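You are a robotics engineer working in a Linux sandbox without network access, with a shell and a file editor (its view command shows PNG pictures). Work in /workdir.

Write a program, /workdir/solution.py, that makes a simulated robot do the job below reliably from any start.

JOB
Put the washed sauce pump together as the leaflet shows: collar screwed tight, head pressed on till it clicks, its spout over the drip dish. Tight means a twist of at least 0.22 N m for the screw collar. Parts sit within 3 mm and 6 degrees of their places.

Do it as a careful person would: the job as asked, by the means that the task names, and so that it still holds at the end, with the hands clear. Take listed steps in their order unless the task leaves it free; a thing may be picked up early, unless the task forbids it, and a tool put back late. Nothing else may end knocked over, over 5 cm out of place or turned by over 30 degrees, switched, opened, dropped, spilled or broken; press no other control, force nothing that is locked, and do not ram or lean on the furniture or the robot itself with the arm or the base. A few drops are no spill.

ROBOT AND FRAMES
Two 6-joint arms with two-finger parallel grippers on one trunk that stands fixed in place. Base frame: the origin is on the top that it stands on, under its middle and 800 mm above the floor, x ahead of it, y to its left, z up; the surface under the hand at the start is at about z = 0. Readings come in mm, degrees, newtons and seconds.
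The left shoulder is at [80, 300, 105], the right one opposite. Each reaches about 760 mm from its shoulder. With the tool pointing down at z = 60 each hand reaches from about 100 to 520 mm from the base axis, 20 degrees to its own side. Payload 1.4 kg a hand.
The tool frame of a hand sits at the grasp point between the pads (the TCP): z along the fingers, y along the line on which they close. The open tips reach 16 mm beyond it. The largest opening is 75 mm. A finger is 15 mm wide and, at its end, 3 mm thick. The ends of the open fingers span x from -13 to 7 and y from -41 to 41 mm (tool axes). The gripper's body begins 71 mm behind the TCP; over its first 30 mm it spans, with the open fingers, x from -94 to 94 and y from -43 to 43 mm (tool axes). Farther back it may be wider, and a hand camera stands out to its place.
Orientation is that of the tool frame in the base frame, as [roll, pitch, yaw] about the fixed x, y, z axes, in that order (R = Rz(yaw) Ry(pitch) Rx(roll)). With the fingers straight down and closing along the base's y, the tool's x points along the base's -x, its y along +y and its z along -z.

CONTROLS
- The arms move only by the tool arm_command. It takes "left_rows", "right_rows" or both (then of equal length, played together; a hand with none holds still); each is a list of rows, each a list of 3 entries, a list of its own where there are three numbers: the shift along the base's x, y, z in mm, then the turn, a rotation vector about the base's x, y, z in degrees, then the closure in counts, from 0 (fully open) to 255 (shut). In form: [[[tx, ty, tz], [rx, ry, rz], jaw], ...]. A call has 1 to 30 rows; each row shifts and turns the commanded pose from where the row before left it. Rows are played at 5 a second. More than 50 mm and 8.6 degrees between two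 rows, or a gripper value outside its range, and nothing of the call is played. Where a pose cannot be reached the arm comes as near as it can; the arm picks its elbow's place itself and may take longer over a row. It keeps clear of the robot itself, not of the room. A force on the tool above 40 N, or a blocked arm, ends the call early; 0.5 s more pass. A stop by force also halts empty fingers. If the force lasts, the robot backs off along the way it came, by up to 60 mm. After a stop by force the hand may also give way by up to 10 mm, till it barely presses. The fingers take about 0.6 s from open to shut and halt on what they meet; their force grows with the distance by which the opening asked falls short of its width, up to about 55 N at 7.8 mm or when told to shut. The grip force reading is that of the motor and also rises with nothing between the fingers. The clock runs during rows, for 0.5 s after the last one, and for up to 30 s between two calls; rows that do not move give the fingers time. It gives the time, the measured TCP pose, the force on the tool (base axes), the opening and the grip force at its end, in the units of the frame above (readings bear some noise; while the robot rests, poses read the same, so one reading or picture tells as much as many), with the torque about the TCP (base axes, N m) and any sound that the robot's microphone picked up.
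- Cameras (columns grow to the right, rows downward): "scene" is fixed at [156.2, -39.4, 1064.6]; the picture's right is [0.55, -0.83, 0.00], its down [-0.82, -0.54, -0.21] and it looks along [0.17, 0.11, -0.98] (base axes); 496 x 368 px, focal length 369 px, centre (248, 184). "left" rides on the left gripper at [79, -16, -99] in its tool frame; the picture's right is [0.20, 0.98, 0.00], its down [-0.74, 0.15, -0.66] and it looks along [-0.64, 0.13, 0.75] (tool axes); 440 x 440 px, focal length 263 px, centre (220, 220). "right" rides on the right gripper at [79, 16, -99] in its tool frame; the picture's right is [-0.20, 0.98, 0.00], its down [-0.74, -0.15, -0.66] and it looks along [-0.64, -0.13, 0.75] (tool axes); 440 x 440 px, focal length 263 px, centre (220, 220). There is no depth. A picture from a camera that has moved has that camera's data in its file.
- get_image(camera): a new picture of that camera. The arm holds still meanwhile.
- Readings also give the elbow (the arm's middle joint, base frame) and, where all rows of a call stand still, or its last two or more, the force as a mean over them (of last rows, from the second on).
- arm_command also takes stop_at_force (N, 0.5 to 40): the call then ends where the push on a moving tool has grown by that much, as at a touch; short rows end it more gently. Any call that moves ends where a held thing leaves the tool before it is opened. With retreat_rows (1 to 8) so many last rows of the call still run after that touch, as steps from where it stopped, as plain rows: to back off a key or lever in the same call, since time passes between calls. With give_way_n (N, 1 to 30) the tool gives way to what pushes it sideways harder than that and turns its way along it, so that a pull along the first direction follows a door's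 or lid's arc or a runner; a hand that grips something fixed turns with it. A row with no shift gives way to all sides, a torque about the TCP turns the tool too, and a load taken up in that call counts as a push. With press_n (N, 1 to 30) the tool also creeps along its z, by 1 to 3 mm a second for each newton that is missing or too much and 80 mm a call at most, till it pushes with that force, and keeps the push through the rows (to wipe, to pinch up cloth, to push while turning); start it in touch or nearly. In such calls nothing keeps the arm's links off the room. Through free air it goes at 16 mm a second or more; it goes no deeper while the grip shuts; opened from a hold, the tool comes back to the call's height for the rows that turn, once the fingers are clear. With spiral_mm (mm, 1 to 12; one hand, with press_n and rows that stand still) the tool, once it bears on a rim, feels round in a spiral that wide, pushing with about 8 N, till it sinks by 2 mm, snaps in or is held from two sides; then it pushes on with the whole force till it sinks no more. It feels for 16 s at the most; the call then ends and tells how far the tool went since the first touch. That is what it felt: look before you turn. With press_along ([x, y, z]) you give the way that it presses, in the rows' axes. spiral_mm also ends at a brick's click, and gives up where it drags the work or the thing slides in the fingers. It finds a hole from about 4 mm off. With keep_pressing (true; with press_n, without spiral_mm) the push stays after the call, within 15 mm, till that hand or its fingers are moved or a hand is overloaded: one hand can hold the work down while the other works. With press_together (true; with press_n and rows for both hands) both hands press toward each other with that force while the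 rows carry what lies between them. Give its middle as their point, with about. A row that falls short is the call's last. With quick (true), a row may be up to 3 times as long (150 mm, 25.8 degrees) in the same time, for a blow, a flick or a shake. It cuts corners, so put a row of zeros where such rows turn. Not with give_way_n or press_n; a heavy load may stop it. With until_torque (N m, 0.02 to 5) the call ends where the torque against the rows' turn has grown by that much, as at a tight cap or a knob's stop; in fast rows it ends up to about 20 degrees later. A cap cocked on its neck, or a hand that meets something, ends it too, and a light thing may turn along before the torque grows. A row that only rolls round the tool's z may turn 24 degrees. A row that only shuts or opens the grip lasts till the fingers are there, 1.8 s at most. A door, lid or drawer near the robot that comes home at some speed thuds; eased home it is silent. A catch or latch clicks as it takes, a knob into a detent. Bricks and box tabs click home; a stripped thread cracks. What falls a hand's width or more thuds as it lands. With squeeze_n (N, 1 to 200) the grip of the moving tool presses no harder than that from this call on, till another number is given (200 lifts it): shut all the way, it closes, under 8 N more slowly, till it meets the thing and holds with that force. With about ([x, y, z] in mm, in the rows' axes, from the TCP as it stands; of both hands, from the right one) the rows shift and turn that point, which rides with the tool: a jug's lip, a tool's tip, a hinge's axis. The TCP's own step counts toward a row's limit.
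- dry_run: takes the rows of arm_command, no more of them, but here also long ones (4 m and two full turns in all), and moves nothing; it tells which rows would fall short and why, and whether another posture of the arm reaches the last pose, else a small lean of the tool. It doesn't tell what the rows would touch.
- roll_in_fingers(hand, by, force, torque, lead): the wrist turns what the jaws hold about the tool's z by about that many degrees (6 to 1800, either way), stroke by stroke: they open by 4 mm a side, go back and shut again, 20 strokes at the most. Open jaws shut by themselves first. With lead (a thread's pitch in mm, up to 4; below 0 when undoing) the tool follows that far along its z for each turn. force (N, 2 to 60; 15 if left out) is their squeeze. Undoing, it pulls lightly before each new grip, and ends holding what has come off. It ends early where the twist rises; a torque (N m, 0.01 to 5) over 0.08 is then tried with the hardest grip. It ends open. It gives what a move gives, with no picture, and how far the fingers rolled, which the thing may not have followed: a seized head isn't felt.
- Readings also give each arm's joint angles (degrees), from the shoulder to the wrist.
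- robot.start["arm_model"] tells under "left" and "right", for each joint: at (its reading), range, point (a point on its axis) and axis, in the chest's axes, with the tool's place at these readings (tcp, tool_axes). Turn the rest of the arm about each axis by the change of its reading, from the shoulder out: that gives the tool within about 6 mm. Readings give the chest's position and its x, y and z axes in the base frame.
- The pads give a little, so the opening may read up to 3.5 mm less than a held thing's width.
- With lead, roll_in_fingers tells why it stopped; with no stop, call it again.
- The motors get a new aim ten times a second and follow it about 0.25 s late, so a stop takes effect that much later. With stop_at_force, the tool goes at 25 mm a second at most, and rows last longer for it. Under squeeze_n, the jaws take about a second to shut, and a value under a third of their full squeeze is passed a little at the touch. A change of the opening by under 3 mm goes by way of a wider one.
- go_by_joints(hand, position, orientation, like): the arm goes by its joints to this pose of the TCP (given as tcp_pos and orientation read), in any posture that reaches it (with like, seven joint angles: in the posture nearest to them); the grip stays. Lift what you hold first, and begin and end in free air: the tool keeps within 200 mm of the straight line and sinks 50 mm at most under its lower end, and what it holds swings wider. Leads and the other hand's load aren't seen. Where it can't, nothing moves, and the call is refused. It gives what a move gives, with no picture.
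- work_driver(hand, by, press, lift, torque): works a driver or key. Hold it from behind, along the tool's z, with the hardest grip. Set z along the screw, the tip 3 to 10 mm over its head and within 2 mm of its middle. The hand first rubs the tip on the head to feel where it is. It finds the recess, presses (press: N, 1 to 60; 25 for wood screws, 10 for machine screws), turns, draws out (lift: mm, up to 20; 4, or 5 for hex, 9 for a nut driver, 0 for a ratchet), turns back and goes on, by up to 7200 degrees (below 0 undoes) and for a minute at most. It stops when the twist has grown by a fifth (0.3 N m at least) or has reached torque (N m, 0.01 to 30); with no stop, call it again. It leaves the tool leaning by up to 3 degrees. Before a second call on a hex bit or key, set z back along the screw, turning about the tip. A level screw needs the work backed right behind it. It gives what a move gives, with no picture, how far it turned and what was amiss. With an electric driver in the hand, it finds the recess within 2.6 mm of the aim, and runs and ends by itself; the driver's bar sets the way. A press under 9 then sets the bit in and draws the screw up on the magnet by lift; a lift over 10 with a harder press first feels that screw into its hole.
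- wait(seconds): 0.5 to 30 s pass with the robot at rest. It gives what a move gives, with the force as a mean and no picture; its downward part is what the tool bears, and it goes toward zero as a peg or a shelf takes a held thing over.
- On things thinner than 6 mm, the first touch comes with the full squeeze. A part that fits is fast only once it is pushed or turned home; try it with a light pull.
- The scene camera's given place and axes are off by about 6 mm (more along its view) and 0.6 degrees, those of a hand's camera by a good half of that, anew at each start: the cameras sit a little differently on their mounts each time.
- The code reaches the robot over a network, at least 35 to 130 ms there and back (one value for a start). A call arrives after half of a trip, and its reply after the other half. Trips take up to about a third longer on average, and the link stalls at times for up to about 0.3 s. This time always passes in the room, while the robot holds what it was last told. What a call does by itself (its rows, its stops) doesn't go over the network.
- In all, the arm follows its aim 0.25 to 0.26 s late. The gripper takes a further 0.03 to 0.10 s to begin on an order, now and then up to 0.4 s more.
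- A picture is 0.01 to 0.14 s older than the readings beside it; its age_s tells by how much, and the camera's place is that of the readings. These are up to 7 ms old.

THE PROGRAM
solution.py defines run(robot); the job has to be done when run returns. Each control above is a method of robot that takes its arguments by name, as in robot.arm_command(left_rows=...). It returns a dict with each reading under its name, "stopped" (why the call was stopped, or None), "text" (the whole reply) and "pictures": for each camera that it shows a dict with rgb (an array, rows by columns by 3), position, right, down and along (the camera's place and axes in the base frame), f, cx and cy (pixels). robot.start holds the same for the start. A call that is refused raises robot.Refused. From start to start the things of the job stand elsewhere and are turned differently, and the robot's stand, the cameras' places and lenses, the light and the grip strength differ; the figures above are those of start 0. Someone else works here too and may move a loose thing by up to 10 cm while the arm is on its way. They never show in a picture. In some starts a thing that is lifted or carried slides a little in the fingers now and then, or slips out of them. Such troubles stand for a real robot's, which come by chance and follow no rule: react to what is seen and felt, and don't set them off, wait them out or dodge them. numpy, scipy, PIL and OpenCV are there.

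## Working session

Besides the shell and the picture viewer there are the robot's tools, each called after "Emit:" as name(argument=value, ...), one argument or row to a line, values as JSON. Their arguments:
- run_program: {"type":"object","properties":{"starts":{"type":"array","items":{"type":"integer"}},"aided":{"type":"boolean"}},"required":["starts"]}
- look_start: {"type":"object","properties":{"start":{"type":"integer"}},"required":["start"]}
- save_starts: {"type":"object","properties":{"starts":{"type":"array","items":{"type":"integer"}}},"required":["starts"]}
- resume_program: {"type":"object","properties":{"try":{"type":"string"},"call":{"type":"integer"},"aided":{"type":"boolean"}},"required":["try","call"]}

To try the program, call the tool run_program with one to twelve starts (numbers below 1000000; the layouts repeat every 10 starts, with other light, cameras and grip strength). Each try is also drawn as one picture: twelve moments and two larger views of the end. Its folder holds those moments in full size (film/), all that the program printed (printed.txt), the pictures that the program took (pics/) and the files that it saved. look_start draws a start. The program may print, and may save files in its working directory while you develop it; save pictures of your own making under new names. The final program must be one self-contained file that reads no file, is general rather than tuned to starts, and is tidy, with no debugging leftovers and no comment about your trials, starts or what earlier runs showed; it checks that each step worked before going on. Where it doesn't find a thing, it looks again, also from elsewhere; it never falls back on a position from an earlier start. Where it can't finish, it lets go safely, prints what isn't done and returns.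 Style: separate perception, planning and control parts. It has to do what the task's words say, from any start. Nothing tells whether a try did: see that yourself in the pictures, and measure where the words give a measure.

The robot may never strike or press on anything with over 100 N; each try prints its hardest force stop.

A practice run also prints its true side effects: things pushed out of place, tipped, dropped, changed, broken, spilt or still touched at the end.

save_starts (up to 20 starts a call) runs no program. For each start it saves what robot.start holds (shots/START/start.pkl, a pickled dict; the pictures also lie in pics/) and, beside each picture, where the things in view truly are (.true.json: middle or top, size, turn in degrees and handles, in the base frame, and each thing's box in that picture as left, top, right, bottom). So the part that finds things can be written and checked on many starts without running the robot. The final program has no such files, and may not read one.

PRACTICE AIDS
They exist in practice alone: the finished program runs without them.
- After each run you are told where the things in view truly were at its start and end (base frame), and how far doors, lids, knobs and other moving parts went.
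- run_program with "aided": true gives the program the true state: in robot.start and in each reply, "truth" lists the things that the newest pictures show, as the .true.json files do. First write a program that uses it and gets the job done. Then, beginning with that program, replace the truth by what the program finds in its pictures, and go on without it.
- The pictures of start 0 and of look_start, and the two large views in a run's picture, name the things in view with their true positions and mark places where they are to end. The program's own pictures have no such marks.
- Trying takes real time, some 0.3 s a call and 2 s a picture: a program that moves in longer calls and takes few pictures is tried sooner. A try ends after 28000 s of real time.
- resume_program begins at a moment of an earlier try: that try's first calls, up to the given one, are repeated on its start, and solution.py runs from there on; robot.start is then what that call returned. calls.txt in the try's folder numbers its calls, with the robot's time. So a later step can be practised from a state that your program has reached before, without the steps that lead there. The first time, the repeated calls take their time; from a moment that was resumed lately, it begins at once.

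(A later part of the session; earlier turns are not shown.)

```bash
cd /workdir/dev; cat src/80_job.py
```

```text
# =====================================================================================
# The job
# =====================================================================================

class GiveUp(Trouble):
    """Trying again would not help."""


class Lost(Trouble):
    """A thing is not where it was thought to be."""

    def __init__(self, name, dropped=False):
        super().__init__(f"the {name} is not where it was")
        self.name, self.dropped = name, dropped


@dataclass
class Hold:
    """A part in a hand, on its way to a seat in the frame of `base` (None: the table), or a little `aside` of that."""
    belief: Belief
    name: str
    hand: str
    grip: Grip
    last_seen: np.ndarray
    base: str = None
    seat: Pose = None
    aside: tuple = (0, 0, 0)
    over_stem: bool = False
    mishaps: int = 0

    def seat_pose(self):
        """The seat's place, with the axes of the base; for a part that goes over the stem, right below its top."""
        seat = self.belief.pose(self.base) @ Pose(self.seat.p)
        if self.over_stem:
            x, y, z = seat.local(self.belief.pose("piston")(STEM_TOP * UP))
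            seat = seat @ Pose((x, y, z - HEAD_DEPTH if self.name == "head" else 0))
        return seat @ Pose(self.aside)

    def tool_at(self, height):
        """The tool pose that has the part so far above its seat."""
        return self.seat_pose() @ Pose(height * UP, self.seat.R) @ self.belief.value[self.name].inv()

    def offset(self):
        return self.seat_pose().inv() @ self.belief.pose(self.name) @ Pose(R=self.seat.R.T)

    def gripped(self):
        return self.belief.gaps[self.hand] > self.grip.width / 2

    def slide(self, size):
        """How the part may have slid between the pads. Of the thin spring, only a slide downward can be told."""
        covariance = spread((3, 0.3, 3), (1, 6, 1))
        if self.name == "spring":
            down = self.belief.pose(self.hand).R[2] * (1, 0, 1)
            covariance = spread((0.8, 0.3, 0.8), (1, 4, 1)) + np.pad(3.5 ** 2 * np.outer(down, down), (0, 3))
        return size ** 2 * covariance, self.grip.point


def nudge(name, shift, rise, tilt, turn):
    """How a thing may have been upset: by mm across and up, by degrees of tilt and turn."""
    return {name: (spread((shift, shift, rise), (tilt, tilt, turn)), SHAPES[name].middle)}


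STAND_NUDGE = nudge("stand", 4, 0.7, 0.7, 3)
HEAD_SWIVEL = {"head": (spread(1.5, (1.5, 1.5, 20)), 10 * UP)}
SUNK_PARTS = ("ball", "spring")
PECKS = np.vstack([radius * spin(2, rad(angles))[:, :, 0] for radius, angles in
                   ((0, [0, 0, 0]), (2.2, [90, 270, 0, 180]), (4.2, [90, 270]), (3.6, [45, 225, 135, 315]))])
COLLAR_TWIST, COLLAR_TWIST_READ = 0.44, 0.33


class Job:
    def __init__(self, robot):
        self.robot, self.hold, self.grasps_tried, self.found_unmoved = robot, None, [], None
        scene = robot.start["pictures"]["scene"]
        axes = Rotation.from_matrix(np.c_[scene["right"], scene["down"], scene["along"]]).as_matrix()
        self.belief = Belief({hand: read_joints(robot.start, hand) for hand in HANDS}, Pose(scene["position"], axes))
        self.arms = Arms(robot, self.belief)

    # ---------------------------------------------------------------------- looking

    def look(self, camera, upsets=None):
        return self.belief.look(self.arms.shoot(camera).picture(), upsets)

    def free_hands(self):
        return [hand for hand in HANDS if self.hold is None or hand != self.hold.hand]

    def tour(self, views, floor):
        """Takes a picture from each (hand, readings) that can be got to, one arm after the other."""
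        shots = []
        for hand in HANDS:
            postures = [q for viewer, q in views if viewer == hand]
            while postures:
                postures.sort(key=lambda q: -norm((q - self.belief.joints[hand]) * JOINT_EFFORT))
                goal = postures.pop()
                with suppress(NoWay, Stopped):
                    self.arms.park(other_hand(hand), floor)
                    self.arms.travel(hand, goal, FULL_OPENING, floor)
                    shots.append(self.arms.shoot(hand))
        return shots

    def begin(self):
        """Measures the hand cameras against the fingers and gets the arms out of the scene camera's view."""
        for hand in HANDS:
            picture = self.robot.start["pictures"][hand]
            self.belief.see_fingers(Picture(hand, picture, picture["rgb"]))
        for hand in HANDS:
            self.arms.rise(hand)

    def survey(self):
        """Finds the board, the arms' errors, the stand and the parts, and makes sure that the stand is still there."""
        belief, shots = self.belief, [self.arms.shoot("scene")]
        if not find_board(belief, shots[0]):
            raise Trouble("the drying board does not show")
        rim = belief.pose("board")(BOARD_PLATE.outline(UP)[0][::3])
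        overviews = {hand: plan_survey(belief, [hand], rim, 3, SURVEY_Z, (260, 420), 0) for hand in HANDS}
        for view in overviews["left"]:
            for shot in self.tour([view], SURVEY_Z):
                belief.see_board_roughly(shot.board_picture())
                shots.append(shot)
        closer = plan_survey(belief, HANDS, work_area(belief, 20, front=-140), 12, SURVEY_Z, (170, 320), 0)
        survey = Survey(belief, shots + self.tour(overviews["right"] + closer, SURVEY_Z))
        survey.calibrate()
        for name in survey.find(SOUGHT, work_area(belief, TILE, front=-140)):
            self.search(name)
        if not self.inspect("stand", STAND_NUDGE, 1.0):
            self.search("stand")

    def search(self, name, dropped=False):
        """Looks for a thing on the table: near where it last was, if that is known, and then everywhere.

        Till it is found, the arms keep clear of its last place.
        """
        belief = self.belief
        floor = stand_floor(belief) if name == "stand" else SURVEY_Z
        last = belief.pose(name).p if name in belief.value else None
        for seed, (around, count) in enumerate(((last, 6), (None, 12), (None, 16)), 1):
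            views = plan_survey(belief, self.free_hands(), work_area(belief, 20, around), count, floor,
                                (170, floor + 170), seed)
            survey = Survey(belief, self.tour(views, floor) + [self.arms.shoot("scene")])
            if not survey.find([name], work_area(belief, TILE, around), dropped):
                self.found_unmoved = name if last is not None and norm(belief.pose(name).p - last) < 8 else None
                return
        raise GiveUp(f"the {name} cannot be found")

    def inspect(self, name, upset, steepness, views=1):
        """Looks at a thing from several sides, till so many views show it near its place. Tells whether any does."""
        belief, shown = self.belief, 0
        target = belief.pose(name)(SHAPES[name].middle)
        floor = stand_floor(belief) if name == "stand" else TRAVEL_Z
        for turn, hand in zip(rad([200, 110, 270, 160]), 4 * self.free_hands()[::-1]):
            side = unit(spin(2, turn)[:, 0] + steepness * UP)
            with suppress(NoWay, Stopped):
                self.arms.park(other_hand(hand), floor)
                view = plan_view(belief, hand, name, target, lambda away: 4 * away @ side, floor=floor)
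                self.arms.travel(hand, view, FULL_OPENING, floor)
                shown += bool(self.look(hand, {**STAND_NUDGE, **upset})[name])
            if shown == views:
                break
        return shown > 0

    def watch(self, hold, *cameras):
        """Measures the held part anew, with all else in view. Tells whether the stand may still be where it was."""
        if not hold.gripped():
            raise Trouble(f"the {hold.name} has slipped out")
        self.belief.loosen(hold.name, spread((0.3, 0.1, 0.3), (0.2, 0.5, 0.2)), hold.grip.point)
        if hold.over_stem:
            self.belief.loosen("piston", spread((0.3, 0.3, 0.1), (1.2, 1.2, 0)), 20 * UP)
        hold.last_seen, verdicts = self.belief.pose(hold.name).p, []
        for camera in cameras:
            picture = self.arms.shoot(camera).picture()
            slid = {hold.name: hold.slide(1)} if camera == hold.hand or hold.name != "spring" else {}
            seen = self.belief.look(picture, {**STAND_NUDGE, **slid})
            if seen[hold.name] is False and camera in (HANDS if hold.name == "head" else [hold.hand]):
                self.belief.see_upset(picture, hold.name, hold.slide(3))
            if hold.over_stem and not seen["piston"]:
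                self.belief.see_stem(picture)
            verdicts += [seen[name] for name in ("stand", "lid") if self.belief.root(name) == "stand"]
        return any(verdicts) or False not in verdicts

    # ---------------------------------------------------------------------- picking

    def take(self, name, grasp):
        """Closes a hand on a part, after looking at it twice on the way."""
        belief, arms, hand, grip = self.belief, self.arms, grasp.hand, grasp.grip
        if self.hold is None:
            arms.park(other_hand(hand))
        stand_off = STAND_OFF + sunk(belief.pose(name)(grip.point))
        arms.travel(hand, belief.readings_for(hand, backed(belief.pose(name) @ grasp.tool, stand_off)), grip.opening)
        belief.loosen(name, spread((0.7, 0.7, 0.3), 0.3), SHAPES[name].middle)
        self.confirm(name, hand)
        arms.steer(hand, backed(belief.pose(name) @ grasp.tool, 22))
        self.confirm(name, hand)
        tool = belief.pose(name) @ grasp.tool
        arms.creep(hand, tool.moved(-UP), 5)
        for limit in (9, 7, 6):
            miss = tool.p - belief.pose(hand).p
            if miss @ tool.axis > limit:
                arms.relax(hand)
                raise Lost(name)
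            if norm(miss) < 1.6 or limit == 6:
                break
            arms.correct(hand, tool)
        arms.jaws(hand, grip.width + 6, grip.width, grip.width - 6, 0, 0)
        if not grip.width - 6 < belief.gaps[hand] < grip.width + 3:
            raise Lost(name)
        self.hold = Hold(belief, name, hand, grip, belief.pose(name).p)
        belief.clasp(name, hand, grip.point, grip.squares)

    def confirm(self, name, hand):
        """Measures a loose part from the hand that is about to take it. Raises Lost if it has gone."""
        belief, picture = self.belief, self.arms.shoot(hand).picture()
        seen = belief.look(picture, nudge(name, 4, 0.5, 0.5, 4))[name]
        if seen is False and name == "head":
            seen = belief.see_upset(picture, name, nudge(name, 4, 4, 8, 8)[name])
        if not seen and name != self.found_unmoved and \
                shows(View(picture, belief, name), name, belief.pose(name)) is False:
            raise Lost(name)
        if name == "collar" and self.hold is None and wrong_way_up(belief, picture):
            belief.put(name, belief.pose(name) @ Pose(COLLAR_TOP * UP, spin(0, np.pi)), spread(1, 1))
            raise Trouble("the collar lies the other way up")

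    def lift(self, hold, least):
        """Raises the part, and out of its seat if it is in there."""
        part, pose, axis = PARTS[hold.name], self.belief.pose(hold.name), UP
        seat = self.belief.pose(part.base) @ Pose(part.seat)
        least += sunk(pose(hold.grip.point))
        if norm(seat.local(pose.p)[:2]) < 15:
            lowest = seat.local(pose(SHAPES[hold.name].cloud))[:, 2].min()
            least, axis = max(least, part.entry + CLEAR - lowest), seat.axis
        self.arms.creep(hold.hand, self.arms.told(hold.hand).moved(least * axis), 8)

    def pass_over(self, hold):
        """Gives an overturned part to the other hand, which takes it the right way up."""
        belief, arms = self.belief, self.arms
        held = Grasp(hand=hold.hand, grip=hold.grip, tool=belief.value[hold.name].inv())
        place, grasp = plan_meeting(belief, hold.name, held)
        arms.park(grasp.hand)
        arms.travel(hold.hand, belief.readings_for(hold.hand, place @ held.tool))
        self.watch(hold, hold.hand)
        try:
            self.take(hold.name, grasp)
        finally:
            arms.let_go(other_hand(self.hold.hand))
            arms.park(other_hand(self.hold.hand))
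        self.watch(self.hold, grasp.hand)

    # ---------------------------------------------------------------------- placing

    def bring(self, hold, base, seat, entry, drop, symmetry):
        """Carries the part to above its seat, turned the way that suits the arm best."""
        belief, hand = self.belief, hold.hand
        seats = seat @ Pose(np.zeros((symmetry, 3)), spin(2, HEADINGS[::ROUND // symmetry]))
        tools = belief.pose(base) @ seats @ belief.value[hold.name].inv()
        merits = place_merits(Room(belief, hand, [hold.name], parked=True), hold.grip, tools,
                              belief.pose(base).axis, entry, drop) - 30 * tools.R[:, 2, 1] ** 2
        if not np.isfinite(merits.max()):
            raise NoWay(f"the {hold.name} cannot be put in place as it is held")
        hold.base, hold.seat, hold.aside = base, seats[merits.argmax()], (0, 0, 0)
        hold.over_stem = bool(base) and PARTS[hold.name].over_stem
        self.arms.park(other_hand(hand))
        self.arms.travel(hand, belief.readings_for(hand, hold.tool_at(entry + CLEAR)))

    def post_observer(self, hold, entry, drop):
        """Sets the other hand's camera to look at the seat from the side. Gives the cameras that can see it."""
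        belief, hand, other = self.belief, hold.hand, other_hand(hold.hand)
        target = hold.seat_pose()(max(entry, drop) * UP + (0, 0, 5))
        own = unit((belief.pose(hand + " camera").p - target)[:2])
        tools = [hold.tool_at(entry + CLEAR), hold.tool_at(drop), backed(hold.tool_at(drop), BACK_OFF)]
        busy = [arm_balls(hand, inverse(hand, tool)[0], FULL_OPENING) for tool in tools]
        steepness = 0.25 if hold.name == "head" else 0.45

        def prefer(away):
            return -2.5 * np.abs(unit(away[:, :2]) @ own) - 3 * np.abs(away[:, 2] - steepness)

        with suppress(NoWay):
            self.arms.travel(other, plan_view(belief, other, hold.name, target, prefer, busy), FULL_OPENING)
            return hand, other
        return hand, "scene"

    def align(self, hold, height, cameras):
        """Holds the part right above its seat."""
        self.arms.steer(hold.hand, hold.tool_at(height))
        self.watch(hold, *cameras)
        for share in (1 / 2, 1 / 3, 1 / 3, 1 / 3):
            self.arms.steer(hold.hand, hold.tool_at(height), share)
            if share < 0.5 and hold.over_stem and hold.offset().p[2] > height + 4.5:
                raise Trouble(f"the {hold.name} is held up above its place")
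            if share < 0.5 and norm(hold.offset().p[:2]) < 1.2:
                return

    def sink(self, hold, height, enough, step=2.5):
        """Lowers the part toward `height`; tells whether it got down to `enough`."""
        self.arms.creep(hold.hand, hold.tool_at(height), step)
        for _ in range(2):
            if hold.offset().p[2] > enough:
                self.arms.correct(hold.hand, hold.tool_at(max(height, hold.offset().p[2] - 2.5)))
        return hold.offset().p[2] <= enough

    def enter(self, hold, entry, drop, cameras):
        """Gets the part past the rim that it meets at `entry`: where the pictures put the opening, else beside that.

        It is tried farthest along the pads, where the hand's camera judges worst.
        """
        x, y, _ = self.belief.pose(hold.base).R.T @ self.belief.pose(hold.hand).R[:, 1]
        for hold.aside in PECKS @ spin(2, np.arctan2(y, x)).T:
            self.align(hold, entry + HOVER, cameras)
            if self.sink(hold, max(entry - 8, drop - 2), entry - 4):
                return
            self.belief.loosen("stand", spread(0.4, 0.2))
            self.arms.creep(hold.hand, hold.tool_at(entry + HOVER), 5)
            if not self.watch(hold, *cameras):
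                raise Lost("stand")
        raise Trouble(f"the {hold.name} does not go in")

    def lower(self, hold, drop, cameras):
        """Takes a part that has found its opening down to where it is let go."""
        if hold.over_stem:
            hold.over_stem, hold.aside = False, (0, 0, 0)
        self.sink(hold, drop or -5, drop + 2.5, 4 if drop else 3)
        if hold.name in SUNK_PARTS and hold.offset().p[2] > drop + 5:
            raise Trouble(f"the {hold.name} is held up above its place")
        self.watch(hold, *cameras)

    def release(self, hold):
        self.belief.attach(hold.name, hold.base)
        self.hold = None
        self.arms.let_go(hold.hand)

    def insert(self, hold):
        belief, name, part = self.belief, hold.name, PARTS[hold.name]
        self.bring(hold, part.base, Pose(part.seat), part.entry, part.drop, part.symmetry)
        belief.loosen("stand", spread(0.3, 0.15))
        cameras = self.post_observer(hold, part.entry, part.drop)
        if not self.watch(hold, *cameras):
            raise Lost("stand")
        if part.drop > part.entry:
            self.align(hold, part.drop + HOVER, cameras)
        else:
            self.enter(hold, part.entry, part.drop, cameras)
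        if name == "head":
            self.press_head(hold, cameras)
            self.straighten(hold, cameras)
        else:
            self.lower(hold, part.drop, cameras)
        self.release(hold)
        self.expect_seated(hold)
        if name not in SUNK_PARTS:
            seen = [self.look(camera, {**STAND_NUDGE, **nudge(name, 2, 7, 3, 3)})[name] for camera in cameras]
            if False in seen and not any(seen):
                raise Lost(name)

    def expect_seated(self, hold):
        """Updates the belief for a part that has left the fingers at or above its seat."""
        belief, name = self.belief, hold.name
        belief.loosen("stand", spread(0.5, 0.3))
        if name == "collar":
            belief.put("piston", Pose(PARTS["piston"].seat), spread((0.5, 0.5, 1.5), (1.2, 1.2, 0)), "barrel")
        if hold.offset().p[2] > 8:
            belief.put(name, hold.seat, spread((0.5, 0.5, 3), (1, 1, 1)), hold.base)
        tilt = 3 if name == "piston" else 1
        belief.loosen(name, spread((0.7, 0.7, 1.5), (tilt, tilt, 1)), (0, 0, 6))
        if name in SUNK_PARTS:
            belief.drop(name)

    def seated(self, name):
        """Whether a part is in its place, as last seen. The ball and the spring are there when they have sunk in."""
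        if name not in self.belief.value:
            return True
        shift, tilt, turn = seat_error(self.belief, name)
        if name == "head":
            return self.hold is None and norm(shift[:2]) < 8 and ("snap" in self.arms.sounds or shift[2] < 2)
        lowest = -11 if name == "collar" else -3.5
        return self.hold is None and norm(shift[:2]) < 3.5 and lowest < shift[2] < 3.5 and \
            max(tilt, abs(turn)) < rad(9 if name == "piston" else 4.5)

    def set_down(self, hold, spot):
        self.bring(hold, None, spot, 6, 0, ROUND if PARTS[hold.name].symmetry == ROUND else 1)
        self.align(hold, HOVER + 3, [hold.hand])
        self.sink(hold, -2, 1)
        self.release(hold)
        self.belief.loosen(hold.name, spread((1.5, 1.5, 1), (2, 2, 3)), SHAPES[hold.name].middle)
        self.look(hold.hand)

    def fit(self, name):
        """Gets one part onto its seat, by way of a stopover if need be."""
        for _ in range(4):
            if self.seated(name):
                if name in self.belief.value:
                    self.belief.attach(name, PARTS[name].base)
                self.grasps_tried = []
                return
            spot = None
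            if self.hold is None:
                grasp, spot = plan_transfer(self.belief, name, self.grasps_tried)
                self.grasps_tried.append(grasp)
                self.take(name, grasp)
                self.lift(self.hold, LIFT)
                self.watch(self.hold, grasp.hand)
            if self.hold.grip in PASSING_GRIPS.get(name, ()):
                self.pass_over(self.hold)
            if spot is None:
                self.insert(self.hold)
            else:
                self.set_down(self.hold, spot)
                self.grasps_tried.pop()
        raise Trouble(f"the {name} does not sit right")

    # ---------------------------------------------------------------------- collar and head

    def screw_collar(self):
        """Turns the collar down stroke by stroke till it withstands the twist."""
        belief, arms, grip = self.belief, self.arms, PARTS["collar"].grips[0]
        self.fit("collar")
        hand, lean, first, last = plan_strokes(belief, grip)

        def tool(heading, sunk=0.0):
            axis = belief.pose("lid") @ Pose((0, 0, belief.value["collar"].p[2] - sunk))
            R = tool_axes(heading, lean)
            return axis @ Pose(grip.height * UP - R @ (grip.pad_x, 0, grip.bite), R)

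        def arc(a, b, sunk=0.0):
            return np.array([belief.readings_for(hand, tool(a + t * (b - a), sunk))
                             for t in eased(abs(b - a) / rad(7.5))])

        def heading():
            local = belief.pose("lid").R.T @ belief.pose(hand).R[:, 1]
            return last + wrap(np.arctan2(-local[0], local[1]) - last)

        arms.park(other_hand(hand))
        arms.travel(hand, belief.readings_for(hand, backed(tool(first), BACK_OFF)), FULL_OPENING)
        self.look(hand, STAND_NUDGE)
        arms.steer(hand, tool(first))
        for _ in range(int(rad(2000) / (first - last))):
            arms.jaws(hand, grip.width + 6, 0, 0)
            if abs(belief.gaps[hand] - grip.width + 2) > 4:
                raise Lost("collar")
            arms.play(hand, belief.readings_for(hand, tool(first, 6))[None])
            resists = arms.turn(hand, arc(first, last, 6), 0.3)
            belief.loosen("stand", spread(0.5, (0.2, 0.2, 1)))
            belief.loosen("collar", spread((0.3, 0.3, 1), (0.5, 0.5, 0)))
            self.look(hand, nudge("stand", 6, 0.5, 0.5, 15))
            if resists and belief.value["collar"].p[2] > COLLAR_TIGHT_Z + 4:
                arms.turn(hand, arc(heading(), first, 3), 0.5)
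            elif resists and self.tighten(hand, heading):
                arms.let_go(hand)
                belief.loosen("stand", spread(1, (1.2, 1.2, 2)))
                self.look(hand, STAND_NUDGE)
                return
            arms.jaws(hand, grip.width, FULL_OPENING, FULL_OPENING)
            arms.settle(hand, arc(heading(), first))
        raise Trouble("the collar does not screw down")

    def tighten(self, hand, heading):
        """Twists the collar harder than it must be. Tells whether it withstands that, as measured."""
        axis, middle, tight = self.belief.pose("lid").axis, self.belief.pose("collar")(12 * UP), False
        for _ in range(8):
            before = heading()
            self.arms.bear(hand, middle, -2 * axis, -COLLAR_TWIST * axis)
            tight = before - heading() < rad(1) and -self.arms.exerted(hand, middle)[1] @ axis > COLLAR_TWIST_READ
            if tight:
                break
        self.arms.relax(hand)
        return tight

    def press_head(self, hold, cameras):
        """Presses harder and harder along the stem till the head clicks."""
        arms, axis = self.arms, hold.seat_pose().axis
        arms.sounds = ""
        with suppress(Stopped):
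            for force in (5, 10, 14, 17, 20, 23, 26):
                if "snap" not in arms.sounds:
                    arms.bear(hold.hand, self.belief.pose("head")(15 * UP), -force * axis)
        arms.relax(hold.hand)
        self.watch(hold, *cameras)
        if "snap" not in arms.sounds and hold.offset().p[2] > HEAD_CATCH / 3:
            raise Trouble("the head does not click")

    def straighten(self, hold, cameras):
        """Swings the head that has clicked on till the piston stands upright and the spout is over the dish."""
        hold.base, hold.seat = PARTS["head"].base, Pose(PARTS["head"].seat)
        hold.over_stem, hold.aside = False, (0, 0, 0)
        for _ in range(3):
            move = plan_straightening(self.belief)
            if norm(log(move.R)) < rad(1.7):
                return
            self.arms.creep(hold.hand, move @ self.belief.pose(hold.hand))
            self.watch(hold, *cameras)

    def aim_spout(self):
        """Looks at the head with the hands clear, and sets it right if it leans or is turned from the dish."""
        belief = self.belief
        self.fit("head")
        for good_enough in rad([2.8, 3.2, 3.8, 4.5]):
            belief.loosen("head", spread(0.5, (1, 1, 2)), 10 * UP)
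            if not self.inspect("head", HEAD_SWIVEL, 1.0, 2):
                raise Lost("head")
            if norm(log(plan_straightening(belief).R)) < good_enough:
                return
            self.take("head", plan_transfer(belief, "head", self.grasps_tried)[0])
            hold = self.hold
            self.straighten(hold, [hold.hand])
            self.release(hold)
            self.expect_seated(hold)
            self.look(hold.hand, HEAD_SWIVEL)
        raise Trouble("the spout does not stay over the dish")

    # ---------------------------------------------------------------------- the whole

    def recover(self, trouble):
        """Gets back to a state from which the step can be tried anew."""
        belief, hold = self.belief, self.hold
        if hold is not None and not hold.gripped():
            trouble = self.note_slip(hold)
        elif hold is not None and hold.name == "head" and "snap" in self.arms.sounds and hold.base:
            self.release(hold)
        elif hold is not None:
            hold.mishaps += 1
            with suppress(NoWay):
                self.lift(hold, 10)
            if isinstance(trouble, NoWay) or hold.mishaps > 1:
                self.set_down(hold, plan_rest(belief, hold.name, hold.hand, hold.grip))
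        elif "board" in belief.value:
            with suppress(NoWay):
                self.arms.let_go(self.arms.last_moved)
        if isinstance(trouble, Lost) and trouble.name in belief.value and belief.root(trouble.name) not in HANDS:
            upset = nudge(trouble.name, 6, 6, 6, 10)
            if belief.root(trouble.name) != "stand" or not self.inspect(trouble.name, upset, 0.7):
                self.search(trouble.name, trouble.dropped)

    def note_slip(self, hold):
        """A part has left the fingers: it is on its seat if it fell right above that, else somewhere below."""
        belief, self.hold = self.belief, None
        if hold.base is not None and norm(hold.offset().p[:2]) < 6:
            belief.attach(hold.name, hold.base)
            self.expect_seated(hold)
        else:
            x, y, _ = below = (hold.last_seen + belief.pose(hold.name).p) / 2
            belief.put(hold.name, standing(x, y, resting_height(belief.pose("board"), below, 1)), spread(1, 1))
        self.arms.jaws(hold.hand, hold.grip.width)
        with suppress(NoWay):
            self.arms.let_go(hold.hand)
        return Lost(hold.name, dropped=True)

    def persist(self, step, *arguments):
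        """Does a step, and recovers and tries anew after each mishap."""
        trouble = None
        for _ in range(7):
            try:
                if trouble is not None:
                    self.recover(trouble)
                return step(*arguments)
            except GiveUp:
                raise
            except Trouble as mishap:
                trouble = mishap
        raise trouble

    def finish(self):
        """Puts down whatever is still held and gets the hands clear."""
        hold = self.hold
        with suppress(Trouble):
            if hold is not None and hold.gripped():
                self.lift(hold, 10)
                self.set_down(hold, plan_rest(self.belief, hold.name, hold.hand, hold.grip))
        for hand in (self.arms.last_moved, other_hand(self.arms.last_moved)):
            with suppress(Trouble):
                if self.arms.opening[hand] == 0:
                    self.arms.let_go(hand)
            with suppress(Trouble):
                self.arms.park(hand)

    def run(self):
        steps = [("find the parts", self.survey)]
        for name in PARTS:
            steps.append((f"fit the {name}", self.fit, name))
            if name == "collar":
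                steps.append(("screw the collar tight", self.screw_collar))
        steps.append(("turn the spout over the dish", self.aim_spout))
        try:
            self.begin()
            while steps:
                self.persist(*steps[0][1:])
                steps.pop(0)
        except Trouble as trouble:
            print(f"Stopped: {trouble}. Not done: {', '.join(step[0] for step in steps)}.")
        if "board" in self.belief.value:
            self.finish()


def run(robot):
    Job(robot).run()
```

Emit:
run_program(
  starts=[120,121,122,123,124,125,126,127,128,129],
)

```text
start 120: the program ran to its end; ended at 754 s after 349 calls; force stops 0; side effects: none; picture: runs/033_start120/film.png
truly, at the start (base frame, mm): sauce pump stand middle [314.0, -145.0, 97.0], turned -97.0 degrees; pump lid middle [509.0, 227.0, 68.0], turned 60.0 degrees; pump barrel middle [524.0, -59.0, 63.0], turned -173.0 degrees; return spring middle [398.0, 302.0, 68.0], turned -128.0 degrees; piston middle [470.0, -85.0, 86.0], turned -155.0 degrees; drip dish middle [284.0, 197.0, 64.0], turned 83.0 degrees; screw collar middle [283.0, 19.0, 63.0], turned 178.0 degrees; pump head middle [370.0, 205.0, 80.0], turned 0.0 degrees; bun bottom middle [421.0, -317.0, 28.0]; dial middle [340.0, 400.0, 96.0], turned to 0.0 degrees (shut 0.0, open 355.0); bun bottom middle [318.0, -318.0, 28.0]; kitchen timer middle [340.0, 400.0, 65.0], turned -65.0 degrees; pump drying board middle [392.0, 140.0, 66.0], turned -90.0 degrees; tomato slice middle [445.0, -430.0, 22.0]; tongs middle [557.0, 389.0, 63.0], turned -2.0 degrees; tomato slice middle [310.0, -444.0, 22.0]
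truly, at the end (base frame, mm): sauce pump stand middle [313.0, -144.0, 97.0], turned -98.0 degrees; pump lid middle [345.0, -150.0, 152.0], turned 81.0 degrees; piston middle [345.0, -152.0, 179.0], turned 165.0 degrees; drip dish middle [262.0, -135.0, 65.0], turned 82.0 degrees; screw collar middle [345.0, -151.0, 165.0], turned -170.0 degrees; pump head middle [312.0, -149.0, 216.0], turned -99.0 degrees; tomato slice middle [310.0, -444.0, 22.0]; bun bottom middle [318.0, -318.0, 28.0]; dial middle [340.0, 400.0, 96.0], turned to 0.0 degrees (shut 0.0, open 355.0); bamboo board middle [376.0, -480.0, 10.0], turned -85.0 degrees; lettuce leaf middle [337.0, -546.0, 21.0], its own corners [[312.0, -495.0, 19.0], [286.0, -579.0, 21.0], [377.0, -574.0, 27.0], [376.0, -499.0, 23.0]], 100% lying open; lettuce leaf middle [338.0, -551.0, 25.0], its own corners [[297.0, -515.0, 23.0], [289.0, -568.0, 23.0], [372.0, -599.0, 38.0], [371.0, -513.0, 26.0]], 100% lying open; bun bottom middle [421.0, -317.0, 28.0]; kitchen timer middle [340.0, 400.0, 65.0], turned -65.0 degrees; tomato slice middle [445.0, -430.0, 22.0]; bun top middle [341.0, -663.0, 31.0]
truly, parts that move: dial turns from 0 (shut) to 355 (open) degrees: 0 at the start, 0 to 0 on the way, 0 at the end

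start 121: the program ran to its end; ended at 791 s after 362 calls; force stops 0; side effects: none; picture: runs/033_start121/film.png
truly, at the start (base frame, mm): sauce pump stand middle [233.0, -108.0, 96.0], turned 24.0 degrees; pump lid middle [403.0, 266.0, 69.0], turned 68.0 degrees; pump barrel middle [366.0, -30.0, 92.0], turned -47.0 degrees; return spring middle [255.0, 365.0, 68.0], turned 106.0 degrees; piston middle [427.0, 24.0, 86.0], turned -86.0 degrees; drip dish middle [202.0, 252.0, 64.0], turned -89.0 degrees; screw collar middle [179.0, 85.0, 64.0], turned 17.0 degrees; pump head middle [270.0, 257.0, 80.0], turned 1.0 degrees; bun bottom middle [321.0, -267.0, 28.0]; tomato slice middle [345.0, -380.0, 22.0]; pump drying board middle [293.0, 193.0, 66.0], turned -89.0 degrees; tongs middle [457.0, 439.0, 63.0], turned -2.0 degrees; bun bottom middle [218.0, -268.0, 28.0]; part-fried beef patty middle [597.0, -278.0, 68.0]; bamboo board middle [276.0, -430.0, 10.0], turned -85.0 degrees; drip tray middle [526.0, -451.0, 23.0], slid to 0.0 (shut 0.0, open 85.0)
truly, at the end (base frame, mm): sauce pump stand middle [232.0, -110.0, 96.0], turned 22.0 degrees; pump lid middle [220.0, -83.0, 153.0], turned 22.0 degrees; piston middle [220.0, -85.0, 180.0], turned -33.0 degrees; drip dish middle [253.0, -157.0, 62.0], turned 22.0 degrees; screw collar middle [220.0, -84.0, 165.0], turned 50.0 degrees; pump head middle [234.0, -117.0, 216.0], turned 23.0 degrees; tomato slice middle [210.0, -394.0, 22.0]; bamboo board middle [276.0, -430.0, 10.0], turned -85.0 degrees; tomato slice middle [345.0, -380.0, 22.0]; lettuce leaf middle [238.0, -501.0, 25.0], its own corners [[197.0, -465.0, 23.0], [189.0, -518.0, 23.0], [272.0, -549.0, 38.0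], [271.0, -463.0, 26.0]], 100% lying open; lettuce leaf middle [237.0, -496.0, 21.0], its own corners [[212.0, -445.0, 19.0], [186.0, -529.0, 21.0], [277.0, -524.0, 27.0], [276.0, -449.0, 23.0]], 100% lying open; bun bottom middle [218.0, -268.0, 28.0]; bun bottom middle [321.0, -267.0, 28.0]; dial middle [240.0, 450.0, 96.0], turned to 0.0 degrees (shut 0.0, open 355.0); bun top middle [241.0, -613.0, 31.0]; pump drying board middle [291.0, 194.0, 66.0], turned -90.0 degrees
truly, parts that move: drip tray slides from 0 (shut) to 85 (open) mm: 0 at the start, 0 to 0 on the way, 0 at the end; dial turns from 0 (shut) to 355 (open) degrees: 0 at the start, 0 to 0 on the way, 0 at the end

start 122: the program ran to its end; ended at 758 s after 346 calls; force stops 0; side effects: none; picture: runs/033_start122/film.png
truly, at the start (base frame, mm): sauce pump stand middle [340.0, -124.0, 98.0], turned -128.0 degrees; pump lid middle [410.0, 195.0, 69.0], turned -90.0 degrees; pump barrel middle [517.0, 109.0, 92.0], turned -21.0 degrees; valve ball middle [371.0, 75.0, 61.0], turned 41.0 degrees; return spring middle [321.0, 75.0, 74.0], turned -168.0 degrees; piston middle [460.0, 85.0, 92.0], turned -33.0 degrees; drip dish middle [244.0, 276.0, 63.0], turned 100.0 degrees; screw collar middle [228.0, 66.0, 64.0], turned 145.0 degrees; pump head middle [320.0, 205.0, 80.0], turned 0.0 degrees; bun bottom middle [371.0, -317.0, 28.0]; tongs middle [507.0, 389.0, 63.0], turned -2.0 degrees; dial middle [290.0, 400.0, 96.0], turned to 0.0 degrees (shut 0.0, open 355.0); kitchen timer middle [290.0, 400.0, 65.0], turned -65.0 degrees; bun bottom middle [268.0, -318.0, 28.0]; tomato slice middle [395.0, -430.0, 22.0]; pump drying board middle [342.0, 140.0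, 66.0], turned -90.0 degrees
truly, at the end (base frame, mm): sauce pump stand middle [340.0, -125.0, 98.0], turned -128.0 degrees; pump lid middle [365.0, -147.0, 153.0], turned -129.0 degrees; piston middle [365.0, -149.0, 180.0], turned -13.0 degrees; drip dish middle [300.0, -93.0, 68.0], turned 52.0 degrees; screw collar middle [365.0, -148.0, 165.0], turned 136.0 degrees; pump head middle [339.0, -130.0, 219.0], turned -128.0 degrees; bun bottom middle [268.0, -318.0, 28.0]; bun bottom middle [371.0, -317.0, 28.0]; bamboo board middle [326.0, -480.0, 10.0], turned -85.0 degrees; dial middle [290.0, 400.0, 96.0], turned to 0.0 degrees (shut 0.0, open 355.0); tomato slice middle [395.0, -430.0, 22.0]; lettuce leaf middle [287.0, -546.0, 21.0], its own corners [[262.0, -495.0, 19.0], [236.0, -579.0, 21.0], [327.0, -574.0, 27.0], [326.0, -499.0, 23.0]], 100% lying open; lettuce leaf middle [288.0, -551.0, 25.0], its own corners [[247.0, -515.0, 23.0], [239.0, -568.0, 23.0], [322.0, -599.0, 38.0], [321.0, -513.0, 26.0]], 100% lying open; kitchen timer middle [290.0, 400.0, 65.0], turned -65.0 degrees; bun top middle [291.0, -663.0, 31.0]; pump drying board middle [342.0, 140.0, 66.0], turned -90.0 degrees
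truly, parts that move: dial turns from 0 (shut) to 355 (open) degrees: 0 at the start, 0 to 0 on the way, 0 at the end; drip tray slides from 0 (shut) to 85 (open) mm: 0 at the start, 0 to 0 on the way, 0 at the end

start 123: the program ran to its end; ended at 758 s after 357 calls; force stops 0; side effects: none; picture: runs/033_start123/film.png
truly, at the start (base frame, mm): sauce pump stand middle [355.0, -119.0, 98.0], turned -25.0 degrees; pump lid middle [456.0, 228.0, 68.0], turned -107.0 degrees; pump barrel middle [433.0, 106.0, 98.0], turned 75.0 degrees; return spring middle [269.0, 78.0, 74.0], turned 25.0 degrees; piston middle [494.0, -11.0, 86.0], turned -76.0 degrees; drip dish middle [269.0, 268.0, 64.0], turned 73.0 degrees; screw collar middle [365.0, 118.0, 64.0], turned -2.0 degrees; pump head middle [329.0, 222.0, 80.0], turned -6.0 degrees; bun bottom middle [371.0, -317.0, 28.0]; tongs middle [507.0, 389.0, 63.0], turned -2.0 degrees; dial middle [290.0, 400.0, 96.0], turned to 0.0 degrees (shut 0.0, open 355.0); kitchen timer middle [290.0, 400.0, 65.0], turned -65.0 degrees; bun bottom middle [268.0, -318.0, 28.0]; pump drying board middle [344.0, 155.0, 66.0], turned -96.0 degrees; tomato slice middle [395.0, -430.0, 22.0]; bamboo board middle [326.0, -480.0, 10.0], turned -85.0 degrees
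truly, at the end (base frame, mm): sauce pump stand middle [355.0, -119.0, 98.0], turned -25.0 degrees; pump lid middle [368.0, -90.0, 154.0], turned 155.0 degrees; piston middle [367.0, -90.0, 180.0], turned -120.0 degrees; drip dish middle [333.0, -165.0, 66.0], turned -25.0 degrees; screw collar middle [368.0, -90.0, 166.0], turned -19.0 degrees; pump head middle [354.0, -120.0, 218.0], turned -25.0 degrees; tomato slice middle [260.0, -444.0, 22.0]; bun bottom middle [268.0, -318.0, 28.0]; bun bottom middle [371.0, -317.0, 28.0]; bamboo board middle [326.0, -480.0, 10.0], turned -85.0 degrees; tomato slice middle [395.0, -430.0, 22.0]; lettuce leaf middle [287.0, -546.0, 21.0], its own corners [[262.0, -495.0, 19.0], [236.0, -579.0, 21.0], [327.0, -574.0, 27.0], [326.0, -499.0, 23.0]], 100% lying open; lettuce leaf middle [288.0, -551.0, 25.0], its own corners [[247.0, -515.0, 23.0], [239.0, -568.0, 23.0], [322.0, -599.0, 38.0], [321.0, -513.0, 26.0]], 100% lying open; dial middle [290.0, 400.0, 96.0], turned to 0.0 degrees (shut 0.0, open 355.0); kitchen timer middle [290.0, 400.0, 65.0], turned -65.0 degrees; bun top middle [291.0, -663.0, 31.0]
truly, parts that move: dial turns from 0 (shut) to 355 (open) degrees: 0 at the start, 0 to 0 on the way, 0 at the end; drip tray slides from 0 (shut) to 85 (open) mm: 0 at the start, 0 to 0 on the way, 0 at the end

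start 124: the program ran to its end; ended at 731 s after 341 calls; force stops 0; side effects: none; picture: runs/033_start124/film.png
truly, at the start (base frame, mm): sauce pump stand middle [313.0, -106.0, 98.0], turned 174.0 degrees; pump lid middle [453.0, 203.0, 69.0], turned -92.0 degrees; pump barrel middle [551.0, -20.0, 92.0], turned -71.0 degrees; valve ball middle [378.0, 217.0, 61.0], turned -59.0 degrees; return spring middle [337.0, 128.0, 74.0], turned 172.0 degrees; piston middle [572.0, 33.0, 86.0], turned 144.0 degrees; drip dish middle [266.0, 186.0, 64.0], turned -99.0 degrees; screw collar middle [282.0, 55.0, 64.0], turned 126.0 degrees; pump head middle [312.0, 297.0, 62.0], turned -78.0 degrees; bun bottom middle [421.0, -317.0, 28.0]; dial middle [340.0, 400.0, 96.0], turned to 0.0 degrees (shut 0.0, open 355.0); bun bottom middle [318.0, -318.0, 28.0]; kitchen timer middle [340.0, 400.0, 65.0], turned -65.0 degrees; pump drying board middle [383.0, 150.0, 66.0], turned -92.0 degrees; tomato slice middle [445.0, -430.0, 22.0]; tongs middle [557.0, 389.0, 63.0], turned -2.0 degrees
truly, at the end (base frame, mm): sauce pump stand middle [313.0, -106.0, 98.0], turned 174.0 degrees; pump lid middle [311.0, -139.0, 153.0], turned 174.0 degrees; piston middle [312.0, -140.0, 180.0], turned 83.0 degrees; drip dish middle [319.0, -55.0, 67.0], turned 174.0 degrees; screw collar middle [311.0, -139.0, 166.0], turned 97.0 degrees; pump head middle [316.0, -108.0, 219.0], turned 174.0 degrees; tomato slice middle [310.0, -444.0, 22.0]; bun bottom middle [318.0, -318.0, 28.0]; bamboo board middle [376.0, -480.0, 10.0], turned -85.0 degrees; dial middle [340.0, 400.0, 96.0], turned to 0.0 degrees (shut 0.0, open 355.0); lettuce leaf middle [337.0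, -546.0, 21.0], its own corners [[312.0, -495.0, 19.0], [286.0, -579.0, 21.0], [377.0, -574.0, 27.0], [376.0, -499.0, 23.0]], 100% lying open; lettuce leaf middle [338.0, -551.0, 25.0], its own corners [[297.0, -515.0, 23.0], [289.0, -568.0, 23.0], [372.0, -599.0, 38.0], [371.0, -513.0, 26.0]], 100% lying open; bun bottom middle [421.0, -317.0, 28.0]; tomato slice middle [445.0, -430.0, 22.0]; kitchen timer middle [340.0, 400.0, 65.0], turned -65.0 degrees; bun top middle [341.0, -663.0, 31.0]
truly, parts that move: dial turns from 0 (shut) to 355 (open) degrees: 0 at the start, 0 to 0 on the way, 0 at the end

start 125: the program ran to its end; ended at 1002 s after 488 calls; force stops 0; side effects: none; picture: runs/033_start125/film.png
truly, at the start (base frame, mm): sauce pump stand middle [325.0, -211.0, 96.0], turned -27.0 degrees; pump lid middle [410.0, 145.0, 69.0], turned -90.0 degrees; pump barrel middle [496.0, -133.0, 92.0], turned -111.0 degrees; valve ball middle [263.0, -67.0, 55.0], turned 144.0 degrees; return spring middle [354.0, 255.0, 68.0], turned 176.0 degrees; piston middle [509.0, -68.0, 86.0], turned 45.0 degrees; drip dish middle [271.0, 264.0, 58.0], turned 4.0 degrees; screw collar middle [232.0, 60.0, 64.0], turned -91.0 degrees; pump head middle [283.0, 149.0, 68.0], turned 100.0 degrees; dial middle [290.0, 350.0, 96.0], turned to 0.0 degrees (shut 0.0, open 355.0); bun bottom middle [371.0, -367.0, 28.0]; tongs middle [507.0, 339.0, 63.0], turned -2.0 degrees; kitchen timer middle [290.0, 350.0, 65.0], turned -65.0 degrees; bun bottom middle [268.0, -368.0, 28.0]; tomato slice middle [395.0, -480.0, 22.0]; pump drying board middle [342.0, 90.0, 66.0], turned -90.0 degrees
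truly, at the end (base frame, mm): sauce pump stand middle [325.0, -212.0, 96.0], turned -27.0 degrees; pump lid middle [340.0, -187.0, 153.0], turned 152.0 degrees; piston middle [340.0, -190.0, 180.0], turned 69.0 degrees; screw collar middle [340.0, -188.0, 166.0], turned 169.0 degrees; pump head middle [325.0, -222.0, 214.0], turned -26.0 degrees; dial middle [290.0, 350.0, 96.0], turned to 0.0 degrees (shut 0.0, open 355.0); tomato slice middle [395.0, -480.0, 22.0]; bamboo board middle [326.0, -530.0, 10.0], turned -85.0 degrees; kitchen timer middle [290.0, 350.0, 65.0], turned -65.0 degrees; lettuce leaf middle [287.0, -596.0, 21.0], its own corners [[262.0, -545.0, 19.0], [236.0, -629.0, 21.0], [327.0, -624.0, 27.0], [326.0, -549.0, 23.0]], 100% lying open; lettuce leaf middle [288.0, -601.0, 25.0], its own corners [[247.0, -565.0, 23.0], [239.0, -618.0, 23.0], [322.0, -649.0, 38.0], [321.0, -563.0, 26.0]], 100% lying open; tongs middle [507.0, 339.0, 63.0], turned -2.0 degrees; pump drying board middle [342.0, 90.0, 66.0], turned -90.0 degrees; bun top middle [291.0, -713.0, 31.0]; bun top middle [419.0, -695.0, 30.0]; drip tray middle [576.0, -551.0, 23.0], slid to 0.0 (shut 0.0, open 85.0)
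truly, parts that move: dial turns from 0 (shut) to 355 (open) degrees: 0 at the start, 0 to 0 on the way, 0 at the end; drip tray slides from 0 (shut) to 85 (open) mm: 0 at the start, 0 to 0 on the way, 0 at the end

start 126: the program ran to its end; ended at 968 s after 435 calls; force stops 0; side effects: none; picture: runs/033_start126/film.png
truly, at the start (base frame, mm): sauce pump stand middle [252.0, -130.0, 98.0], turned -90.0 degrees; pump lid middle [360.0, 145.0, 69.0], turned -90.0 degrees; pump barrel middle [437.0, -91.0, 92.0], turned 108.0 degrees; valve ball middle [317.0, -47.0, 55.0], turned 139.0 degrees; return spring middle [184.0, 97.0, 74.0], turned -106.0 degrees; piston middle [475.0, 17.0, 86.0], turned 68.0 degrees; drip dish middle [199.0, 231.0, 62.0], turned -12.0 degrees; screw collar middle [204.0, 15.0, 64.0], turned -90.0 degrees; pump head middle [270.0, 155.0, 80.0], turned 0.0 degrees; tongs middle [457.0, 339.0, 63.0], turned -2.0 degrees; bun bottom middle [321.0, -367.0, 28.0]; dial middle [240.0, 350.0, 96.0], turned to 0.0 degrees (shut 0.0, open 355.0); kitchen timer middle [240.0, 350.0, 65.0], turned -65.0 degrees; tomato slice middle [345.0, -480.0, 22.0]; part-fried beef patty middle [597.0, -378.0, 68.0]; pump drying board middle [292.0, 90.0, 66.0], turned -90.0 degrees
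truly, at the end (base frame, mm): sauce pump stand middle [252.0, -130.0, 98.0], turned -90.0 degrees; pump lid middle [284.0, -131.0, 154.0], turned -90.0 degrees; piston middle [284.0, -131.0, 180.0], turned 55.0 degrees; drip dish middle [201.0, -130.0, 66.0], turned 90.0 degrees; screw collar middle [284.0, -131.0, 166.0], turned -94.0 degrees; pump head middle [251.0, -131.0, 217.0], turned -90.0 degrees; bun bottom middle [218.0, -368.0, 28.0]; bun bottom middle [321.0, -367.0, 28.0]; tomato slice middle [345.0, -480.0, 22.0]; dial middle [240.0, 350.0, 96.0], turned to 0.0 degrees (shut 0.0, open 355.0); bamboo board middle [276.0, -530.0, 10.0], turned -85.0 degrees; kitchen timer middle [240.0, 350.0, 65.0], turned -65.0 degrees; lettuce leaf middle [238.0, -601.0, 25.0], its own corners [[197.0, -565.0, 23.0], [189.0, -618.0, 23.0], [272.0, -649.0, 38.0], [271.0, -563.0, 26.0]], 100% lying open; tongs middle [457.0, 339.0, 63.0], turned -2.0 degrees; pump drying board middle [292.0, 90.0, 66.0], turned -90.0 degrees; bun top middle [369.0, -695.0, 30.0]
truly, parts that move: dial turns from 0 (shut) to 355 (open) degrees: 0 at the start, 0 to 0 on the way, 0 at the end; drip tray slides from 0 (shut) to 85 (open) mm: 0 at the start, 0 to 0 on the way, 0 at the end

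start 127: the program ran to its end; ended at 851 s after 380 calls; force stops 0; side effects: none; picture: runs/033_start127/film.png
truly, at the start (base frame, mm): sauce pump stand middle [340.0, -168.0, 98.0], turned -142.0 degrees; pump lid middle [408.0, 141.0, 69.0], turned -90.0 degrees; pump barrel middle [461.0, -13.0, 98.0], turned 67.0 degrees; return spring middle [226.0, -19.0, 74.0], turned 152.0 degrees; piston middle [523.0, 143.0, 86.0], turned 1.0 degrees; drip dish middle [244.0, 232.0, 61.0], turned 8.0 degrees; screw collar middle [241.0, 106.0, 64.0], turned 162.0 degrees; pump head middle [318.0, 151.0, 80.0], turned 0.0 degrees; bun bottom middle [371.0, -367.0, 28.0]; dial middle [290.0, 350.0, 96.0], turned to 0.0 degrees (shut 0.0, open 355.0); tongs middle [507.0, 339.0, 63.0], turned -2.0 degrees; kitchen timer middle [290.0, 350.0, 65.0], turned -65.0 degrees; bun bottom middle [268.0, -368.0, 28.0]; tomato slice middle [395.0, -480.0, 22.0]; pump drying board middle [340.0, 86.0, 66.0], turned -90.0 degrees; bamboo board middle [326.0, -530.0, 10.0], turned -85.0 degrees
truly, at the end (base frame, mm): sauce pump stand middle [340.0, -168.0, 98.0], turned -142.0 degrees; pump lid middle [358.0, -196.0, 153.0], turned -142.0 degrees; piston middle [357.0, -198.0, 180.0], turned -48.0 degrees; drip dish middle [308.0, -126.0, 68.0], turned 39.0 degrees; screw collar middle [358.0, -197.0, 165.0], turned 159.0 degrees; pump head middle [335.0, -174.0, 218.0], turned -141.0 degrees; bun bottom middle [268.0, -368.0, 28.0]; dial middle [290.0, 350.0, 96.0], turned to 0.0 degrees (shut 0.0, open 355.0); bun bottom middle [371.0, -367.0, 28.0]; tomato slice middle [395.0, -480.0, 22.0]; bamboo board middle [326.0, -530.0, 10.0],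 turned -85.0 degrees; kitchen timer middle [290.0, 350.0, 65.0], turned -65.0 degrees; lettuce leaf middle [287.0, -596.0, 21.0], its own corners [[262.0, -545.0, 19.0], [236.0, -629.0, 21.0], [327.0, -624.0, 27.0], [326.0, -549.0, 23.0]], 100% lying open; lettuce leaf middle [288.0, -601.0, 25.0], its own corners [[247.0, -565.0, 23.0], [239.0, -618.0, 23.0], [322.0, -649.0, 38.0], [321.0, -563.0, 26.0]], 100% lying open; tongs middle [507.0, 339.0, 63.0], turned -2.0 degrees; pump drying board middle [340.0, 86.0, 66.0], turned -90.0 degrees
truly, parts that move: dial turns from 0 (shut) to 355 (open) degrees: 0 at the start, 0 to 0 on the way, 0 at the end; drip tray slides from 0 (shut) to 85 (open) mm: 0 at the start, 0 to 0 on the way, 0 at the end

start 128: the program ran to its end; ended at 699 s after 331 calls; force stops 0; side effects: none; picture: runs/033_start128/film.png
truly, at the start (base frame, mm): sauce pump stand middle [255.0, -137.0, 98.0], turned -88.0 degrees; pump lid middle [377.0, 163.0, 69.0], turned -151.0 degrees; pump barrel middle [438.0, -104.0, 92.0], turned 124.0 degrees; return spring middle [265.0, 278.0, 68.0], turned 178.0 degrees; piston middle [458.0, -32.0, 86.0], turned 66.0 degrees; drip dish middle [202.0, 150.0, 64.0], turned -90.0 degrees; screw collar middle [194.0, 254.0, 58.0], turned 56.0 degrees; pump head middle [270.0, 155.0, 80.0], turned 0.0 degrees; tongs middle [457.0, 339.0, 63.0], turned -2.0 degrees; bun bottom middle [321.0, -367.0, 28.0]; kitchen timer middle [240.0, 350.0, 65.0], turned -65.0 degrees; tomato slice middle [345.0, -480.0, 22.0]; bun bottom middle [218.0, -368.0, 28.0]; part-fried beef patty middle [597.0, -378.0, 68.0]; pump drying board middle [292.0, 90.0, 66.0], turned -90.0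 degrees; bamboo board middle [276.0, -530.0, 10.0], turned -85.0 degrees
truly, at the end (base frame, mm): sauce pump stand middle [255.0, -137.0, 98.0], turned -88.0 degrees; pump lid middle [287.0, -137.0, 154.0], turned -89.0 degrees; piston middle [287.0, -137.0, 180.0], turned 40.0 degrees; drip dish middle [203.0, -140.0, 66.0], turned -89.0 degrees; screw collar middle [287.0, -137.0, 166.0], turned -42.0 degrees; pump head middle [254.0, -138.0, 218.0], turned -88.0 degrees; bun bottom middle [218.0, -368.0, 28.0]; bun bottom middle [321.0, -367.0, 28.0]; dial middle [240.0, 350.0, 96.0], turned to 0.0 degrees (shut 0.0, open 355.0); tomato slice middle [210.0, -494.0, 22.0]; tomato slice middle [345.0, -480.0, 22.0]; bamboo board middle [276.0, -530.0, 10.0], turned -85.0 degrees; kitchen timer middle [240.0, 350.0, 65.0], turned -65.0 degrees; lettuce leaf middle [237.0, -596.0, 21.0], its own corners [[212.0, -545.0, 19.0], [186.0, -629.0, 21.0], [277.0, -624.0, 27.0], [276.0, -549.0, 23.0]], 100% lying open; lettuce leaf middle [238.0, -601.0, 25.0], its own corners [[197.0, -565.0, 23.0], [189.0, -618.0, 23.0], [272.0, -649.0, 38.0], [271.0, -563.0, 26.0]], 100% lying open; tongs middle [457.0, 339.0, 63.0], turned -2.0 degrees
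truly, parts that move: drip tray slides from 0 (shut) to 85 (open) mm: 0 at the start, 0 to 0 on the way, 0 at the end; dial turns from 0 (shut) to 355 (open) degrees: 0 at the start, 0 to 0 on the way, 0 at the end

start 129: the program ran to its end; ended at 770 s after 358 calls; force stops 0; side effects: none; picture: runs/033_start129/film.png
truly, at the start (base frame, mm): sauce pump stand middle [232.0, -123.0, 98.0], turned -94.0 degrees; pump lid middle [360.0, 145.0, 69.0], turned -90.0 degrees; pump barrel middle [416.0, -14.0, 98.0], turned 42.0 degrees; return spring middle [256.0, 67.0, 74.0], turned 153.0 degrees; piston middle [342.0, 43.0, 92.0], turned 129.0 degrees; drip dish middle [205.0, 188.0, 64.0], turned -91.0 degrees; screw collar middle [171.0, 13.0, 64.0], turned -48.0 degrees; pump head middle [270.0, 155.0, 80.0], turned 0.0 degrees; tongs middle [457.0, 339.0, 63.0], turned -2.0 degrees; bun bottom middle [321.0, -367.0, 28.0]; kitchen timer middle [240.0, 350.0, 65.0], turned -65.0 degrees; tomato slice middle [345.0, -480.0, 22.0]; bun bottom middle [218.0, -368.0, 28.0]; part-fried beef patty middle [597.0, -378.0, 68.0]; pump drying board middle [292.0, 90.0, 66.0], turned -90.0 degrees; bamboo board middle [276.0, -530.0, 10.0], turned -85.0 degrees
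truly, at the end (base frame, mm): sauce pump stand middle [232.0, -123.0, 98.0], turned -94.0 degrees; pump lid middle [263.0, -125.0, 154.0], turned -95.0 degrees; pump barrel middle [262.0, -125.0, 127.0], turned 16.0 degrees; piston middle [262.0, -126.0, 180.0], turned 92.0 degrees; drip dish middle [180.0, -119.0, 66.0], turned 86.0 degrees; screw collar middle [263.0, -125.0, 166.0], turned -5.0 degrees; pump head middle [229.0, -123.0, 218.0], turned -95.0 degrees; bun bottom middle [218.0, -368.0, 28.0]; bun bottom middle [321.0, -367.0, 28.0]; tomato slice middle [210.0, -494.0, 22.0]; dial middle [240.0, 350.0, 96.0], turned to 0.0 degrees (shut 0.0, open 355.0); tomato slice middle [345.0, -480.0, 22.0]; bamboo board middle [276.0, -530.0, 10.0], turned -85.0 degrees; kitchen timer middle [240.0, 350.0, 65.0], turned -65.0 degrees; lettuce leaf middle [237.0, -596.0, 21.0], its own corners [[212.0, -545.0, 19.0], [186.0, -629.0, 21.0], [277.0, -624.0, 27.0], [276.0, -549.0, 23.0]], 100% lying open; lettuce leaf middle [238.0, -601.0, 25.0], its own corners [[197.0, -565.0, 23.0], [189.0, -618.0, 23.0], [272.0, -649.0, 38.0], [271.0, -563.0, 26.0]], 100% lying open
truly, parts that move: drip tray slides from 0 (shut) to 85 (open) mm: 0 at the start, 0 to 0 on the way, 0 at the end; dial turns from 0 (shut) to 355 (open) degrees: 0 at the start, 0 to 0 on the way, 0 at the end
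```

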